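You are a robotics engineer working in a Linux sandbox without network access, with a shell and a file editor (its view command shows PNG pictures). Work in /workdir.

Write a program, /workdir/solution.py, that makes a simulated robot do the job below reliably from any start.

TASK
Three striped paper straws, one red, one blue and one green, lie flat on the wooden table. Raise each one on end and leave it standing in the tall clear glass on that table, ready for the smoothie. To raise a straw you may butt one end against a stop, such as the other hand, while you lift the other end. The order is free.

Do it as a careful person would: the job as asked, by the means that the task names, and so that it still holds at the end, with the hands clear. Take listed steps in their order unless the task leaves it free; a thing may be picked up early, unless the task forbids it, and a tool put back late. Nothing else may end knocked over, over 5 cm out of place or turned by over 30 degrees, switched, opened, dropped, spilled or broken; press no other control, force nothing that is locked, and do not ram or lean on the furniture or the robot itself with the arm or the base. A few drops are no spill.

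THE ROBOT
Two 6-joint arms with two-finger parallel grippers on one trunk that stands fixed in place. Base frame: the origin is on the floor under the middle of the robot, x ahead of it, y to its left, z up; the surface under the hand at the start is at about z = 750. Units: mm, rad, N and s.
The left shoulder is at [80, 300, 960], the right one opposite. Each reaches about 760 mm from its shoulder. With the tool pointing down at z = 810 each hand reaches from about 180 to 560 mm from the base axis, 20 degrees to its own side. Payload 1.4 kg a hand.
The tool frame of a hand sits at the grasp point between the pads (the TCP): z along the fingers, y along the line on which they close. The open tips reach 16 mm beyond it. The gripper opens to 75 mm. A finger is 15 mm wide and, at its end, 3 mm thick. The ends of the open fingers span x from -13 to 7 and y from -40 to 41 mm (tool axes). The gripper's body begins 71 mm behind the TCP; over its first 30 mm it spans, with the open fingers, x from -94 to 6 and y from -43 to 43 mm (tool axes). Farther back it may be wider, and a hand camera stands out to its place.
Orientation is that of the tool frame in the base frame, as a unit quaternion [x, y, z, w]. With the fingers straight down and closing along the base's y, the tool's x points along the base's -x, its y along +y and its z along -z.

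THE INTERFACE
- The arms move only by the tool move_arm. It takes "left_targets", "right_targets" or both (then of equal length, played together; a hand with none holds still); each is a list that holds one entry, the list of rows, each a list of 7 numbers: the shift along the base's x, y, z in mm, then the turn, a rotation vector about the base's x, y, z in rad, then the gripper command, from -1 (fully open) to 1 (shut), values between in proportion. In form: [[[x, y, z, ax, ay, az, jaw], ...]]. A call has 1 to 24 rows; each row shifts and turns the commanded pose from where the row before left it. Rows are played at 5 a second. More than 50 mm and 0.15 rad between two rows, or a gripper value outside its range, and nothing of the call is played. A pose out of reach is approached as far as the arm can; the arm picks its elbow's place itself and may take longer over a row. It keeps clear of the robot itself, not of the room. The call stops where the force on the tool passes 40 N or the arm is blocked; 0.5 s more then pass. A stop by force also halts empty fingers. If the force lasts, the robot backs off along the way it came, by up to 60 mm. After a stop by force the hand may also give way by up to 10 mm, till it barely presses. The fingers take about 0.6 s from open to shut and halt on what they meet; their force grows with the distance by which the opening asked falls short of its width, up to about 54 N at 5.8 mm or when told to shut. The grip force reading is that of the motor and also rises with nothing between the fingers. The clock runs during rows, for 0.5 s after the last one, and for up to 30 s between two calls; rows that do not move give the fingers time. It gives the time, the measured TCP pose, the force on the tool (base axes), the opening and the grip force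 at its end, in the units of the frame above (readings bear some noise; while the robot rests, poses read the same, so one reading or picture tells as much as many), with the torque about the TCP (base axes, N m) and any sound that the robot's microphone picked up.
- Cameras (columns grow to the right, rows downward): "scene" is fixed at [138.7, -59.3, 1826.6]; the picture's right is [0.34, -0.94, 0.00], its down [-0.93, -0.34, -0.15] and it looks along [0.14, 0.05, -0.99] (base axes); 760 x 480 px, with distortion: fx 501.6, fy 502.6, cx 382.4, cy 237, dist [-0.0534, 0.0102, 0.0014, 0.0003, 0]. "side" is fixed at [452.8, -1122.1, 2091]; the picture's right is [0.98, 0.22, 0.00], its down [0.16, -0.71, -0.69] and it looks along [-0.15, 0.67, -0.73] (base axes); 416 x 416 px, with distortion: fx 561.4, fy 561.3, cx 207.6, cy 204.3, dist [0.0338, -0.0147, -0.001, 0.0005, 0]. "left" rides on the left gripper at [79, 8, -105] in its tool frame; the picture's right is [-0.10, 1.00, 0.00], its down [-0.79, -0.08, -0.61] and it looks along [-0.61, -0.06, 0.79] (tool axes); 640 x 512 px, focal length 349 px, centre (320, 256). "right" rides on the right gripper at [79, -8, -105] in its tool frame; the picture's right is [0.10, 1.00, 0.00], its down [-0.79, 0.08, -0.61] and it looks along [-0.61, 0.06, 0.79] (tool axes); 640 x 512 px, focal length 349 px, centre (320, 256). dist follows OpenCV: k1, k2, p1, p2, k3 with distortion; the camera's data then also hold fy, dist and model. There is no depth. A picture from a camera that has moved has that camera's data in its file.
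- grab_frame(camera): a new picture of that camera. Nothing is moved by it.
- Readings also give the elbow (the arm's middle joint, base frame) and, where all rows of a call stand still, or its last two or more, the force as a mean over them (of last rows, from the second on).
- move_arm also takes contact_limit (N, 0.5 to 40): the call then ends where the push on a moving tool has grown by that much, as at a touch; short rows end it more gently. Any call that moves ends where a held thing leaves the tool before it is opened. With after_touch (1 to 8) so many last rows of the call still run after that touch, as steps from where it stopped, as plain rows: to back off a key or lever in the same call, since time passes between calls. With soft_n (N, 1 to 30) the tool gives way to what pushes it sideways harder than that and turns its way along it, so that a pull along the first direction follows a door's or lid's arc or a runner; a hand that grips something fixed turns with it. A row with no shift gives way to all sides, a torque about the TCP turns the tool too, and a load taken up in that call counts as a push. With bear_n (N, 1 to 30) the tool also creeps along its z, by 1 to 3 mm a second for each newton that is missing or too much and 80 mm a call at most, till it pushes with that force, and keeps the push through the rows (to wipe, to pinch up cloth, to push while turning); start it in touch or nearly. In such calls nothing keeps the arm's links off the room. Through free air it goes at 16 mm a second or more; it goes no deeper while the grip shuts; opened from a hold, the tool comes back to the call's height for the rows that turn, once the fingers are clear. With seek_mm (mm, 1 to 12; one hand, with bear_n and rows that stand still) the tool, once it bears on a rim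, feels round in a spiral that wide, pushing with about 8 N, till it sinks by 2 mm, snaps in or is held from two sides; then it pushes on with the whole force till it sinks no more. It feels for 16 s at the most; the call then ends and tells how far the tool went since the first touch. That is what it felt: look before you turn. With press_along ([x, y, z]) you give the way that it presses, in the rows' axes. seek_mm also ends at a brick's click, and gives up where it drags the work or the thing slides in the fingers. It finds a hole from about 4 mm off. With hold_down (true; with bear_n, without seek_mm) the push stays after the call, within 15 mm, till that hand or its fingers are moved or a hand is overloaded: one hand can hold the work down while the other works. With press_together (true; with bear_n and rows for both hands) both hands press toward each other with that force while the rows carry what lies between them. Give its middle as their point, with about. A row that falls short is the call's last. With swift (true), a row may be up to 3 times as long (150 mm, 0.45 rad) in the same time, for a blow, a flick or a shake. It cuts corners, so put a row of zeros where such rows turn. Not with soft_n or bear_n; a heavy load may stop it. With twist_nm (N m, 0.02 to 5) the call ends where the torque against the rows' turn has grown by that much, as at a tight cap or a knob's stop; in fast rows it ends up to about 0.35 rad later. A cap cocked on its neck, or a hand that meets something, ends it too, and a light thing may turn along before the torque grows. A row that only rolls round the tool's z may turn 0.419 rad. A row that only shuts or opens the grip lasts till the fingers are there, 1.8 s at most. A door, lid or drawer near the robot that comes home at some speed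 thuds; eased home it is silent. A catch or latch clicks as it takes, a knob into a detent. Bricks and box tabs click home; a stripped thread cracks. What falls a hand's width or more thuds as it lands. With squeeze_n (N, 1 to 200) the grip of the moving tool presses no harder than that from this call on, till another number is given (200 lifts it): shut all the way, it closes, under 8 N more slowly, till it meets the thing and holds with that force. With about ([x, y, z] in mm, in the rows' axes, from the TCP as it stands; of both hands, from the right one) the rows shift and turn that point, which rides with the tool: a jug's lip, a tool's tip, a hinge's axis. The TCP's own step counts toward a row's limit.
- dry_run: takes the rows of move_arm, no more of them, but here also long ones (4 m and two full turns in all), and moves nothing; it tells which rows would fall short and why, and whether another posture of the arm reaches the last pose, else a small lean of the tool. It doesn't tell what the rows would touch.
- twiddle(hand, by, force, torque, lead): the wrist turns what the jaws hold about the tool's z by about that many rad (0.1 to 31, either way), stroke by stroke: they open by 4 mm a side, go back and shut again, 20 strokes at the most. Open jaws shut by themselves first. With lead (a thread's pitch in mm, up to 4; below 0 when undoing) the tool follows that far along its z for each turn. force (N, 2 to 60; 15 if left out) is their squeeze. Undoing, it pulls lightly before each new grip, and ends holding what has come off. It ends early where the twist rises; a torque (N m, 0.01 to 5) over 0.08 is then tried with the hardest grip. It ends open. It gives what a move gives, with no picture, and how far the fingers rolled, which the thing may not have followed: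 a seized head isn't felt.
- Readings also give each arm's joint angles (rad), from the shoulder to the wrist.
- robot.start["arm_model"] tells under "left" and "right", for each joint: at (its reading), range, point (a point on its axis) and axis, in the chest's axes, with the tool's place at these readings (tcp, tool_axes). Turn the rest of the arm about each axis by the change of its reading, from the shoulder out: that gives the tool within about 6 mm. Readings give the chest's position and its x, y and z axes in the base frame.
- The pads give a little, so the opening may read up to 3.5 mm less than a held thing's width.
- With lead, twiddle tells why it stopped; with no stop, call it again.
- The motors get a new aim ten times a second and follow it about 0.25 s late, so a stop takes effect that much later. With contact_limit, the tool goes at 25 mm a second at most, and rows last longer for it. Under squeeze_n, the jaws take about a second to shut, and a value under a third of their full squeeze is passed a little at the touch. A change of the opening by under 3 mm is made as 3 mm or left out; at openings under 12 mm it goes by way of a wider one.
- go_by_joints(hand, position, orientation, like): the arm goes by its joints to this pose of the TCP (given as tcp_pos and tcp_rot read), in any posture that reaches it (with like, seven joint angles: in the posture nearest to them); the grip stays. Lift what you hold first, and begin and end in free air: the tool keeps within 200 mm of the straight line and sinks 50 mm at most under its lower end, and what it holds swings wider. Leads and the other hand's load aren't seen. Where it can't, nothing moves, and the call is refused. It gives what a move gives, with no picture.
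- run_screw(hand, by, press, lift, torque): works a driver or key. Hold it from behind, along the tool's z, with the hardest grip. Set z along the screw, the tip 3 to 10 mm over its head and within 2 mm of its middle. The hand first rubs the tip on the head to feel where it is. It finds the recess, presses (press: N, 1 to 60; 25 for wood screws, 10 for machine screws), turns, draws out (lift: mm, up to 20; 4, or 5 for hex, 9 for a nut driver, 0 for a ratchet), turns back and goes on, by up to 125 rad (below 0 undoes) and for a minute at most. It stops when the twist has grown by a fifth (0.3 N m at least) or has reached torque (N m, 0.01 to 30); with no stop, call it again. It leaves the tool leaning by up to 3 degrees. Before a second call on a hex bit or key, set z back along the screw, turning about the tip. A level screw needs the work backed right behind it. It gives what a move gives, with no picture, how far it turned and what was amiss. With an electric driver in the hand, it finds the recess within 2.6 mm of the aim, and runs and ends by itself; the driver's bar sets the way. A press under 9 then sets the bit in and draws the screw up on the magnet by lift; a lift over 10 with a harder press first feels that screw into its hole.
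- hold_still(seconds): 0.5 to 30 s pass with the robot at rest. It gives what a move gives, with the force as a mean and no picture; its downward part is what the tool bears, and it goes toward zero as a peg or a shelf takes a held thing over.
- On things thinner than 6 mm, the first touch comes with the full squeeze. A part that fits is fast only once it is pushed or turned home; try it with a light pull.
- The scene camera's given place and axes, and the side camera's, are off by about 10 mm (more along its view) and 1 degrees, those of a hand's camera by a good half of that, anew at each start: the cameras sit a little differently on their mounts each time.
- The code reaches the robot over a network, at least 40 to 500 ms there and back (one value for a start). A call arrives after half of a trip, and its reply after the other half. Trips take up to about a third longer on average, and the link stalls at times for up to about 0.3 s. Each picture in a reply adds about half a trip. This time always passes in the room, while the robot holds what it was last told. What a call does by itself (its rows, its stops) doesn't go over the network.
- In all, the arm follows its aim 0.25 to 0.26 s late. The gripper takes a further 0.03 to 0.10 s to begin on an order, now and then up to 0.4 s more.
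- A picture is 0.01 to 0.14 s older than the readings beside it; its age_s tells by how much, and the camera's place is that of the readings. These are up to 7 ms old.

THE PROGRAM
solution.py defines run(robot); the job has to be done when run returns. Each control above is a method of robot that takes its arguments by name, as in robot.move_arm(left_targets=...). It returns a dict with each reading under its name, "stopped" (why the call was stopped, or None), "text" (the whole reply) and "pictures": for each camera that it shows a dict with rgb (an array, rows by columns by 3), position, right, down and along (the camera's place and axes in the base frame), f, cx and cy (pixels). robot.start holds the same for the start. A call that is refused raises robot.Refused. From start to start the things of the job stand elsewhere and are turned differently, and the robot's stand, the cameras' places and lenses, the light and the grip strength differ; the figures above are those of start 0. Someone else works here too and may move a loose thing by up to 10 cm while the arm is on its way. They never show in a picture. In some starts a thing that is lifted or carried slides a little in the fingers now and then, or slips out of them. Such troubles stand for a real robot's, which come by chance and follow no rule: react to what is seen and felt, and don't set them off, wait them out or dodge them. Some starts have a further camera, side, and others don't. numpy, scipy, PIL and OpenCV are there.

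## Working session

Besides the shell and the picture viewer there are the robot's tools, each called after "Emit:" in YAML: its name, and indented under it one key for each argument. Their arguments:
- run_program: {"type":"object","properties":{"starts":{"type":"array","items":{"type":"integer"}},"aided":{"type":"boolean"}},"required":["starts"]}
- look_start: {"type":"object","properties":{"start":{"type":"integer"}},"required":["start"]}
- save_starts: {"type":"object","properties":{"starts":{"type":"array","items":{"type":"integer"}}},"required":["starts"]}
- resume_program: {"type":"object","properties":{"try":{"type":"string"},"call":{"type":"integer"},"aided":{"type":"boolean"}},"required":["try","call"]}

Start 0 reads:
time_s: 0.0
left_tcp_pos: [397.8, 300.7, 885.4]
left_tcp_rot: [0.0, 1.0, -0.004, 0.003]
left_ft_force: [-0.2, 0.5, -0.5]
left_torque: [-0.03, -0.03, 0.0]
left_opening: 75.0
left_finger_force: 0.1
left_joint angles: [-0.005, 0.464, 0.0, 1.628, 1.044, 1.564, -0.005]
left_elbow: [198.0, 300.9, 1196.2]
right_tcp_pos: [394.8, -302.5, 884.2]
right_tcp_rot: [-0.001, 1.0, -0.004, -0.004]
right_ft_force: [0.7, 0.0, -0.2]
right_torque: [0.01, 0.01, -0.03]
right_opening: 75.0
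right_finger_force: 0.0
right_joint angles: [-0.003, 0.468, 0.0, 1.63, 1.052, 1.578, -0.005]
right_elbow: [199.2, -300.0, 1196.1]
chest position: [-0.1, 0.1, 960.0]
chest axes: [[1.0, 0.0, 0.0], [0.0, 1.0, 0.0], [0.0, 0.0, 1.0]]
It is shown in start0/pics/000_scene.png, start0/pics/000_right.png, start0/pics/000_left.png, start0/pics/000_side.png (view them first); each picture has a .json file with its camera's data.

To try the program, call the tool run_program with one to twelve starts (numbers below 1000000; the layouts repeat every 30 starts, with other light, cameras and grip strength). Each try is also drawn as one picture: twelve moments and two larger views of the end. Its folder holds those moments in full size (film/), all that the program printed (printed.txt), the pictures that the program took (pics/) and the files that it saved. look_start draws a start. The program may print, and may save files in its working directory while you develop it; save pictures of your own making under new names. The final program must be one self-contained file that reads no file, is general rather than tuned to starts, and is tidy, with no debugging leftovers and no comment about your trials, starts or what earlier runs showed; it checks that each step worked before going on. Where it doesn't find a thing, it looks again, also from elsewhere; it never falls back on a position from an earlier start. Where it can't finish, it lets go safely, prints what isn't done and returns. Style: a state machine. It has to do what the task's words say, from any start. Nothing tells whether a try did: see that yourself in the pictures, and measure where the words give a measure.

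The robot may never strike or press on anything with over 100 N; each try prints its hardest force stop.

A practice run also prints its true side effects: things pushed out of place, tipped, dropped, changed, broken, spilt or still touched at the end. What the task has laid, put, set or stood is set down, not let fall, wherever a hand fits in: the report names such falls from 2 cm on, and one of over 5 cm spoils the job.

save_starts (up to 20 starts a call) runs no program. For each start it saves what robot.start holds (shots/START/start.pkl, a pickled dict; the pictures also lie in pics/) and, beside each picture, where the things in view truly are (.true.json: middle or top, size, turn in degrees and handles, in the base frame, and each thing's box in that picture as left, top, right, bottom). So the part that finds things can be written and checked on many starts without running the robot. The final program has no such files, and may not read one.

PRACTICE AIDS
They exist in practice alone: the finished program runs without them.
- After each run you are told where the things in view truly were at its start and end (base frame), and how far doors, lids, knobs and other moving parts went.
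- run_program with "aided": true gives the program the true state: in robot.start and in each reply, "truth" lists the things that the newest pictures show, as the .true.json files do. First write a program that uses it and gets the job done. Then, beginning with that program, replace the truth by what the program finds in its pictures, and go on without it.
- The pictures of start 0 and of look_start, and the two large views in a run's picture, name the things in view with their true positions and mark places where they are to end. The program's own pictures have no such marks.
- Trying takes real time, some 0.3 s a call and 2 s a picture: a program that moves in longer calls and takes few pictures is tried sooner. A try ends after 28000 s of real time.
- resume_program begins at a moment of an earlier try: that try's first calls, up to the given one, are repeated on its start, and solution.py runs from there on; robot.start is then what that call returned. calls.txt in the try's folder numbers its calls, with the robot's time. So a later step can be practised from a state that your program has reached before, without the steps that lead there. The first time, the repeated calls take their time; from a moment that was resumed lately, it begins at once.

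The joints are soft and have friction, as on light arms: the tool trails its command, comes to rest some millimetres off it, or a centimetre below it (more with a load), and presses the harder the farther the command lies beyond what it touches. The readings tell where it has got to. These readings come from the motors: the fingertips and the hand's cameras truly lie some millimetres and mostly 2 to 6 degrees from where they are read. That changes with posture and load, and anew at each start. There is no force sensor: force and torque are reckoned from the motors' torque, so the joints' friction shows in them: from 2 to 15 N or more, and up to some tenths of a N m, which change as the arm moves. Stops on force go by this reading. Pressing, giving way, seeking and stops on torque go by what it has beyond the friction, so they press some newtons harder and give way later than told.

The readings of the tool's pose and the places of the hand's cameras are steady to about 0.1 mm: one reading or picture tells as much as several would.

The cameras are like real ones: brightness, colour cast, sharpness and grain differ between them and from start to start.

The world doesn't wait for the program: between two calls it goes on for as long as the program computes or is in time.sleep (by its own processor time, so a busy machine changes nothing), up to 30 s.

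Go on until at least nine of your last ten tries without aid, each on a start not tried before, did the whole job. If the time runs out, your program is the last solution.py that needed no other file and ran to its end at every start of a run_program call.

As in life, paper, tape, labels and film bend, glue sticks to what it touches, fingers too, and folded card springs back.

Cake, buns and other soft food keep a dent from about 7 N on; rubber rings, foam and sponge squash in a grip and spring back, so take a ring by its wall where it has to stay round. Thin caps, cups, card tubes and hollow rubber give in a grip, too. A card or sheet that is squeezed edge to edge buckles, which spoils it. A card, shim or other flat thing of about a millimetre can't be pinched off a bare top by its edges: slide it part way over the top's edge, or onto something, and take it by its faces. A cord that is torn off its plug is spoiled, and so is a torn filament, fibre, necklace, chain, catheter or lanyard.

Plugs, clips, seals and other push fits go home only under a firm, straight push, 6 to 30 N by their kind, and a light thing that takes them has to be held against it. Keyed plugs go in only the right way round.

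```bash
cd /workdir; ls -laR . | head -60; cat start0/pics/*.json; nproc; free -g; python3 -V; python3 -c "import cv2, numpy, scipy; print(cv2.__version__, numpy.__version__, scipy.__version__)"
```

```text
.:
total 16
drwxr-xr-x  4 agent agent 4096 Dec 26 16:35 .
drwxr-xr-x 22 root  root  4096 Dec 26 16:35 ..
drwxr-xr-x  2 agent agent 4096 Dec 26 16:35 pics
drwxr-xr-x  3 agent agent 4096 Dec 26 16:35 start0

./pics:
total 8
drwxr-xr-x 2 agent agent 4096 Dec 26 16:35 .
drwxr-xr-x 4 agent agent 4096 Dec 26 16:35 ..

./start0:
total 12
drwxr-xr-x 3 agent agent 4096 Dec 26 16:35 .
drwxr-xr-x 4 agent agent 4096 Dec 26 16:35 ..
drwxr-xr-x 2 agent agent 4096 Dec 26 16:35 pics

./start0/pics:
total 1460
drwxr-xr-x 2 agent agent   4096 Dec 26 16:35 .
drwxr-xr-x 3 agent agent   4096 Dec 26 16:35 ..
-rw-r--r-- 1 agent agent    197 Jan  1  1970 000_left.json
-rw-r--r-- 1 agent agent 354598 Jan  1  1970 000_left.png
-rw-r--r-- 1 agent agent    195 Jan  1  1970 000_right.json
-rw-r--r-- 1 agent agent 342599 Jan  1  1970 000_right.png
-rw-r--r-- 1 agent agent    273 Jan  1  1970 000_scene.json
-rw-r--r-- 1 agent agent 536140 Jan  1  1970 000_scene.png
-rw-r--r-- 1 agent agent    275 Jan  1  1970 000_side.json
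-rw-r--r-- 1 agent agent 232518 Jan  1  1970 000_side.png
{"position": [318.2, 308.1, 990.4], "right": [0.0976, 0.9953, -0.0049], "down": [0.7841, -0.0739, 0.6162], "along": [0.6129, -0.0641, -0.7876], "f": 349.4, "cx": 320.0, "cy": 256.0, "age_s": 0.028}{"position": [317.4, -309.2, 990.4], "right": [-0.0984, 0.9951, -0.005], "down": [0.7929, 0.0815, 0.6039], "along": [0.6014, 0.0555, -0.797], "f": 349.4, "cx": 320.0, "cy": 256.0, "age_s": 0.044}{"position": [138.7, -59.3, 1826.6], "right": [0.3393, -0.9407, 0.0], "down": [-0.9307, -0.3357, -0.1451], "along": [0.1365, 0.0492, -0.9894], "f": 501.6, "cx": 382.4, "cy": 237.0, "fy": 502.6, "dist": [-0.0534, 0.0102, 0.0014, 0.0003, 0], "model": "radial", "age_s": 0.06}{"position": [452.8, -1122.1, 2091.0], "right": [0.9759, 0.2181, 0.0], "down": [0.1581, -0.7077, -0.6886], "along": [-0.1502, 0.6721, -0.7251], "f": 561.4, "cx": 207.6, "cy": 204.3, "fy": 561.3, "dist": [0.0338, -0.0147, -0.001, 0.0005, 0], "model": "radial", "age_s": 0.107}2
               total        used        free      shared  buff/cache   available
Mem:               3           0           3           0           0           3
Swap:              0           0           0
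Python 3.13.15
4.12.0 2.3.5 1.16.1
```

View /workdir/start0/pics/000_scene.png

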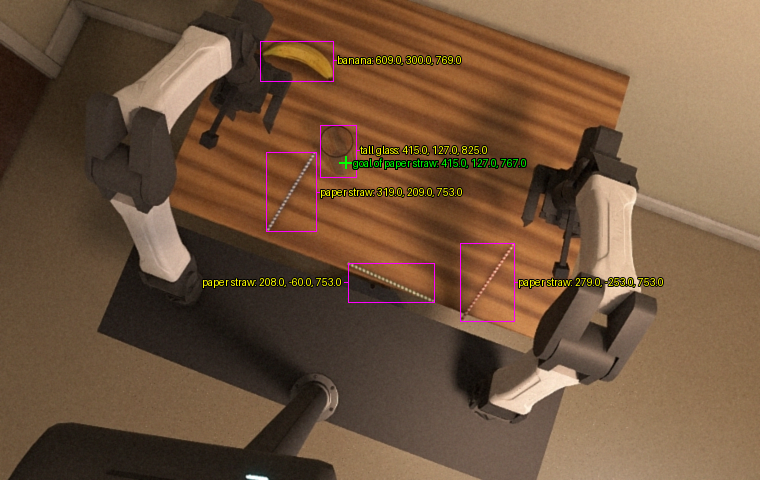

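View /workdir/start0/pics/000_right.png

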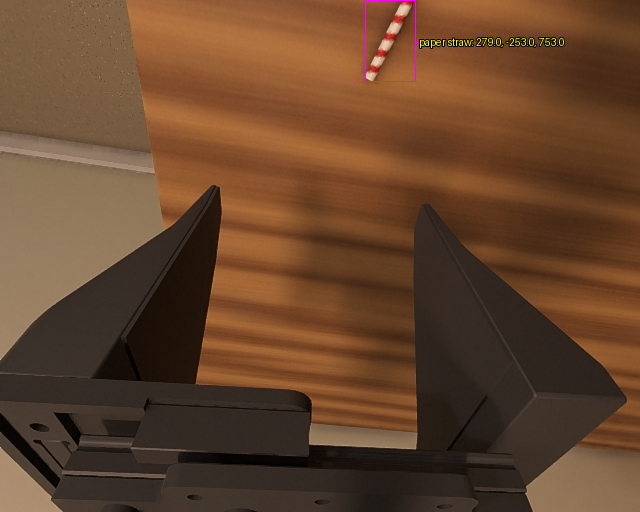

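View /workdir/start0/pics/000_left.png

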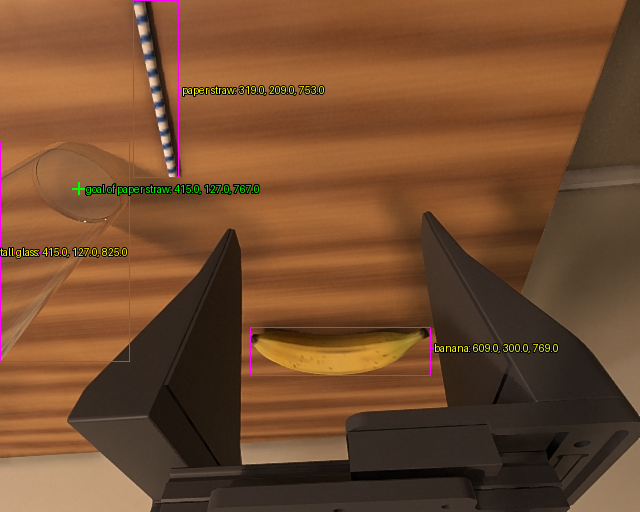

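View /workdir/start0/pics/000_side.png

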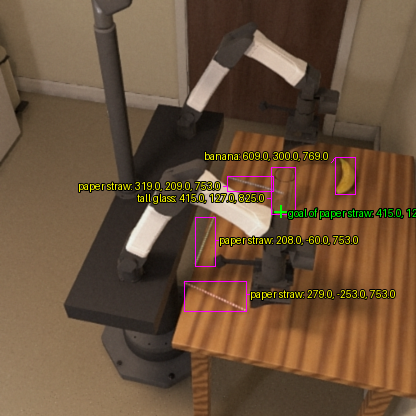

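Emit:
save_starts:
  starts: [0,1,2,3,4,5,6,7,8,9,10,11,12,13,14,15,16,17,18,19]

```text
shots/0: start.pkl, pics/000_scene.true.json, pics/000_right.true.json, pics/000_left.true.json, pics/000_side.true.json
shots/1: start.pkl, pics/000_scene.true.json, pics/000_right.true.json, pics/000_left.true.json, pics/000_side.true.json
shots/2: start.pkl, pics/000_scene.true.json, pics/000_right.true.json, pics/000_left.true.json, pics/000_side.true.json
shots/3: start.pkl, pics/000_scene.true.json, pics/000_right.true.json, pics/000_left.true.json, pics/000_side.true.json
shots/4: start.pkl, pics/000_scene.true.json, pics/000_right.true.json, pics/000_left.true.json, pics/000_side.true.json
shots/5: start.pkl, pics/000_scene.true.json, pics/000_right.true.json, pics/000_left.true.json, pics/000_side.true.json
shots/6: start.pkl, pics/000_scene.true.json, pics/000_right.true.json, pics/000_left.true.json, pics/000_side.true.json
shots/7: start.pkl, pics/000_scene.true.json, pics/000_right.true.json, pics/000_left.true.json, pics/000_side.true.json
shots/8: start.pkl, pics/000_scene.true.json, pics/000_right.true.json, pics/000_left.true.json, pics/000_side.true.json
shots/9: start.pkl, pics/000_scene.true.json, pics/000_right.true.json, pics/000_left.true.json, pics/000_side.true.json
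shots/10: start.pkl, pics/000_scene.true.json, pics/000_right.true.json, pics/000_left.true.json, pics/000_side.true.json
shots/11: start.pkl, pics/000_scene.true.json, pics/000_right.true.json, pics/000_left.true.json, pics/000_side.true.json
shots/12: start.pkl, pics/000_scene.true.json, pics/000_right.true.json, pics/000_left.true.json, pics/000_side.true.json
shots/13: start.pkl, pics/000_scene.true.json, pics/000_right.true.json, pics/000_left.true.json, pics/000_side.true.json
shots/14: start.pkl, pics/000_scene.true.json, pics/000_right.true.json, pics/000_left.true.json, pics/000_side.true.json
shots/15: start.pkl, pics/000_scene.true.json, pics/000_right.true.json, pics/000_left.true.json, pics/000_side.true.json
shots/16: start.pkl, pics/000_scene.true.json, pics/000_right.true.json, pics/000_left.true.json, pics/000_side.true.json
shots/17: start.pkl, pics/000_scene.true.json, pics/000_right.true.json, pics/000_left.true.json, pics/000_side.true.json
shots/18: start.pkl, pics/000_scene.true.json, pics/000_right.true.json, pics/000_left.true.json, pics/000_side.true.json
shots/19: start.pkl, pics/000_scene.true.json, pics/000_right.true.json, pics/000_left.true.json, pics/000_side.true.json
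```

```bash
cd /workdir; ls shots/0 shots/0/pics; cat shots/0/pics/000_scene.true.json; echo; cat shots/0/pics/000_left.true.json; python3 -c "
import pickle
s=pickle.load(open('shots/0/start.pkl','rb'))
for k,v in s.items():
    if k=='pictures':
        for c,p in v.items(): print(c,{a:(b.shape if a=='rgb' else b) for a,b in p.items()})
    else: print(k,':',v)
"
```

```text
shots/0:
pics
start.pkl

shots/0/pics:
000_left.json
000_left.png
000_left.true.json
000_right.json
000_right.png
000_right.true.json
000_scene.json
000_scene.png
000_scene.true.json
000_side.json
000_side.png
000_side.true.json
{"time_s": 0.0, "things": [{"name": "paper straw", "centre": [279.0, -253.0, 753.0], "size": [197.0, 6.0, 6.0], "yaw": -16.0, "tilt": 0, "foot_top_z": [750.0, 756.0], "box": [460, 243, 514, 321]}, {"name": "tall glass", "centre": [415.0, 127.0, 825.0], "size": [64.0, 62.0, 150.0], "yaw": -74.0, "tilt": 0, "foot_top_z": [750.0, 900.0], "box": [320, 125, 356, 177]}, {"name": "paper straw", "centre": [319.0, 209.0, 753.0], "size": [197.0, 6.0, 6.0], "yaw": 171.0, "tilt": 0, "foot_top_z": [750.0, 756.0], "box": [266, 152, 316, 231]}, {"name": "paper straw", "centre": [208.0, -60.0, 753.0], "size": [197.0, 6.0, 6.0], "yaw": 86.0, "tilt": 0, "foot_top_z": [750.0, 756.0], "box": [348, 263, 434, 302]}, {"name": "banana", "centre": [609.0, 300.0, 769.0], "size": [175.0, 62.0, 38.0], "yaw": 90.0, "tilt": 0, "foot_top_z": [750.0, 788.0], "box": [260, 41, 333, 81]}]}
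{"time_s": 0.0, "things": [{"name": "paper straw", "centre": [279.0, -253.0, 753.0], "size": [197.0, 6.0, 6.0], "yaw": -16.0, "tilt": 0, "foot_top_z": [750.0, 756.0]}, {"name": "tall glass", "centre": [415.0, 127.0, 825.0], "size": [64.0, 62.0, 150.0], "yaw": -74.0, "tilt": 0, "foot_top_z": [750.0, 900.0], "box": [0, 141, 129, 361]}, {"name": "paper straw", "centre": [319.0, 209.0, 753.0], "size": [197.0, 6.0, 6.0], "yaw": 171.0, "tilt": 0, "foot_top_z": [750.0, 756.0], "box": [133, 0, 178, 177]}, {"name": "paper straw", "centre": [208.0, -60.0, 753.0], "size": [197.0, 6.0, 6.0], "yaw": 86.0, "tilt": 0, "foot_top_z": [750.0, 756.0]}, {"name": "banana", "centre": [609.0, 300.0, 769.0], "size": [175.0, 62.0, 38.0], "yaw": 90.0, "tilt": 0, "foot_top_z": [750.0, 788.0], "box": [250, 327, 430, 375]}]}stopped : None
text : time_s: 0.0
left_tcp_pos: [397.8, 300.7, 885.4]
left_tcp_rot: [0.0, 1.0, -0.004, 0.003]
left_ft_force: [-0.2, 0.5, -0.5]
left_torque: [-0.03, -0.03, 0.0]
left_opening: 75.0
left_finger_force: 0.1
left_joint angles: [-0.005, 0.464, 0.0, 1.628, 1.044, 1.564, -0.005]
left_elbow: [198.0, 300.9, 1196.2]
right_tcp_pos: [394.8, -302.5, 884.2]
right_tcp_rot: [-0.001, 1.0, -0.004, -0.004]
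right_ft_force: [0.7, 0.0, -0.2]
right_torque: [0.01, 0.01, -0.03]
right_opening: 75.0
right_finger_force: 0.0
right_joint angles: [-0.003, 0.468, 0.0, 1.63, 1.052, 1.578, -0.005]
right_elbow: [199.2, -300.0, 1196.1]
chest position: [-0.1, 0.1, 960.0]
chest axes: [[1.0, 0.0, 0.0], [0.0, 1.0, 0.0], [0.0, 0.0, 1.0]]
time_s : 0.0
left_tcp_pos : [397.8, 300.7, 885.4]
left_tcp_rot : [0.0, 1.0, -0.004, 0.003]
left_ft_force : [-0.2, 0.5, -0.5]
left_torque : [-0.03, -0.03, 0.0]
left_opening : 75.0
left_finger_force : 0.1
left_joint angles : [-0.005, 0.464, 0.0, 1.628, 1.044, 1.564, -0.005]
left_elbow : [198.0, 300.9, 1196.2]
right_tcp_pos : [394.8, -302.5, 884.2]
right_tcp_rot : [-0.001, 1.0, -0.004, -0.004]
right_ft_force : [0.7, 0.0, -0.2]
right_torque : [0.01, 0.01, -0.03]
right_opening : 75.0
right_finger_force : 0.0
right_joint angles : [-0.003, 0.468, 0.0, 1.63, 1.052, 1.578, -0.005]
right_elbow : [199.2, -300.0, 1196.1]
chest position : [-0.1, 0.1, 960.0]
chest axes : [[1.0, 0.0, 0.0], [0.0, 1.0, 0.0], [0.0, 0.0, 1.0]]
scene {'position': array([ 138.7,  -59.3, 1826.6]), 'right': array([ 0.3393, -0.9407,  0.    ]), 'down': array([-0.9307, -0.3357, -0.1451]), 'along': array([ 0.1365,  0.0492, -0.9894]), 'f': 501.6, 'cx': 382.4, 'cy': 237.0, 'fy': 502.6, 'dist': array([-0.0534,  0.0102,  0.0014,  0.0003,  0.    ]), 'model': 'radial', 'age_s': 0.06, 'rgb': (480, 760, 3)}
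right {'position': array([ 317.4, -309.2,  990.4]), 'right': array([-0.0984,  0.9951, -0.005 ]), 'down': array([0.7929, 0.0815, 0.6039]), 'along': array([ 0.6014,  0.0555, -0.797 ]), 'f': 349.4, 'cx': 320.0, 'cy': 256.0, 'age_s': 0.044, 'rgb': (512, 640, 3)}
left {'position': array([318.2, 308.1, 990.4]), 'right': array([ 0.0976,  0.9953, -0.0049]), 'down': array([ 0.7841, -0.0739,  0.6162]), 'along': array([ 0.6129, -0.0641, -0.7876]), 'f': 349.4, 'cx': 320.0, 'cy': 256.0, 'age_s': 0.028, 'rgb': (512, 640, 3)}
side {'position': array([  452.8, -1122.1,  2091. ]), 'right': array([0.9759, 0.2181, 0.    ]), 'down': array([ 0.1581, -0.7077, -0.6886]), 'along': array([-0.1502,  0.6721, -0.7251]), 'f': 561.4, 'cx': 207.6, 'cy': 204.3, 'fy': 561.3, 'dist': array([ 0.0338, -0.0147, -0.001 ,  0.0005,  0.    ]), 'model': 'radial', 'age_s': 0.107, 'rgb': (416, 416, 3)}
arm_model : {'left': {'at': [-0.00506, 0.46461, 0.0, 1.62804, 1.04388, 1.56416, -0.00471], 'range': [[-2.58309, 3.01942], [-1.53589, 2.05949], [0.0, 0.0], [0.03491, 3.05433], [-1.53589, 1.53589], [0.03491, 3.10669], [-2.05949, 2.05949]], 'point': [[60.0, 300.0, -40.9], [80.0, 300.1, 0.0], [80.0, 300.1, 0.0], [198.3, 300.7, 236.0], [440.6, 301.9, 165.9], [480.4, 302.2, 92.1], [441.1, 301.7, 56.6]], 'axis': [[0.0, 0.0, -1.0], [-0.0051, 1.0, 0.0], [0.0, 0.0, 0.0], [-0.0051, 1.0, 0.0], [-0.0051, 1.0, 0.0], [1.0, 0.0051, 0.005], [-0.005, 0.0066, 1.0]], 'slides': [False, False, False, False, False, False, False], 'tcp': [397.8, 300.8, -74.6], 'tool_axes': [[-1.0, -0.0004, -0.005], [-0.0004, 1.0, -0.0066], [0.005, -0.0066, -1.0]]}, 'right': {'at': [-0.00367, 0.46757, 0.0, 1.63014, 1.05296, 1.57795, -0.00489], 'range': [[-2.58309, 3.01942], [-1.53589, 2.05949], [0.0, 0.0], [0.03491, 3.05433], [-1.53589, 1.53589], [0.03491,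 3.10669], [-2.05949, 2.05949]], 'point': [[60.0, -300.0, -40.9], [80.0, -300.0, 0.0], [80.0, -300.0, 0.0], [199.0, -300.5, 235.7], [440.9, -301.3, 164.3], [479.8, -301.5, 89.9], [439.9, -301.6, 55.0]], 'axis': [[0.0, 0.0, 1.0], [0.0036, 1.0, 0.0], [0.0, 0.0, 0.0], [0.0036, 1.0, 0.0], [0.0036, 1.0, 0.0], [-1.0, 0.0036, 0.0091], [-0.0091, -0.0071, -0.9999]], 'slides': [False, False, False, False, False, False, False], 'tcp': [394.7, -302.6, -75.6], 'tool_axes': [[-1.0, -0.0013, 0.0092], [-0.0014, 1.0, -0.0071], [-0.0091, -0.0071, -0.9999]]}}
```

Emit:
save_starts:
  starts: [20,21,22,23,24,25,26,27,28,29,30,31,32,33,34,35,36,37,38,39]

```text
shots/20: start.pkl, pics/000_scene.true.json, pics/000_right.true.json, pics/000_left.true.json, pics/000_side.true.json
shots/21: start.pkl, pics/000_scene.true.json, pics/000_right.true.json, pics/000_left.true.json, pics/000_side.true.json
shots/22: start.pkl, pics/000_scene.true.json, pics/000_right.true.json, pics/000_left.true.json, pics/000_side.true.json
shots/23: start.pkl, pics/000_scene.true.json, pics/000_right.true.json, pics/000_left.true.json, pics/000_side.true.json
shots/24: start.pkl, pics/000_scene.true.json, pics/000_right.true.json, pics/000_left.true.json, pics/000_side.true.json
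shots/25: start.pkl, pics/000_scene.true.json, pics/000_right.true.json, pics/000_left.true.json, pics/000_side.true.json
shots/26: start.pkl, pics/000_scene.true.json, pics/000_right.true.json, pics/000_left.true.json, pics/000_side.true.json
shots/27: start.pkl, pics/000_scene.true.json, pics/000_right.true.json, pics/000_left.true.json, pics/000_side.true.json
shots/28: start.pkl, pics/000_scene.true.json, pics/000_right.true.json, pics/000_left.true.json, pics/000_side.true.json
shots/29: start.pkl, pics/000_scene.true.json, pics/000_right.true.json, pics/000_left.true.json, pics/000_side.true.json
shots/30: start.pkl, pics/000_scene.true.json, pics/000_right.true.json, pics/000_left.true.json, pics/000_side.true.json
shots/31: start.pkl, pics/000_scene.true.json, pics/000_right.true.json, pics/000_left.true.json, pics/000_side.true.json
shots/32: start.pkl, pics/000_scene.true.json, pics/000_right.true.json, pics/000_left.true.json, pics/000_side.true.json
shots/33: start.pkl, pics/000_scene.true.json, pics/000_right.true.json, pics/000_left.true.json, pics/000_side.true.json
shots/34: start.pkl, pics/000_scene.true.json, pics/000_right.true.json, pics/000_left.true.json, pics/000_side.true.json
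shots/35: start.pkl, pics/000_scene.true.json, pics/000_right.true.json, pics/000_left.true.json, pics/000_side.true.json
shots/36: start.pkl, pics/000_scene.true.json, pics/000_right.true.json, pics/000_left.true.json, pics/000_side.true.json
shots/37: start.pkl, pics/000_scene.true.json, pics/000_right.true.json, pics/000_left.true.json, pics/000_side.true.json
shots/38: start.pkl, pics/000_scene.true.json, pics/000_right.true.json, pics/000_left.true.json, pics/000_side.true.json
shots/39: start.pkl, pics/000_scene.true.json, pics/000_right.true.json, pics/000_left.true.json, pics/000_side.true.json
```

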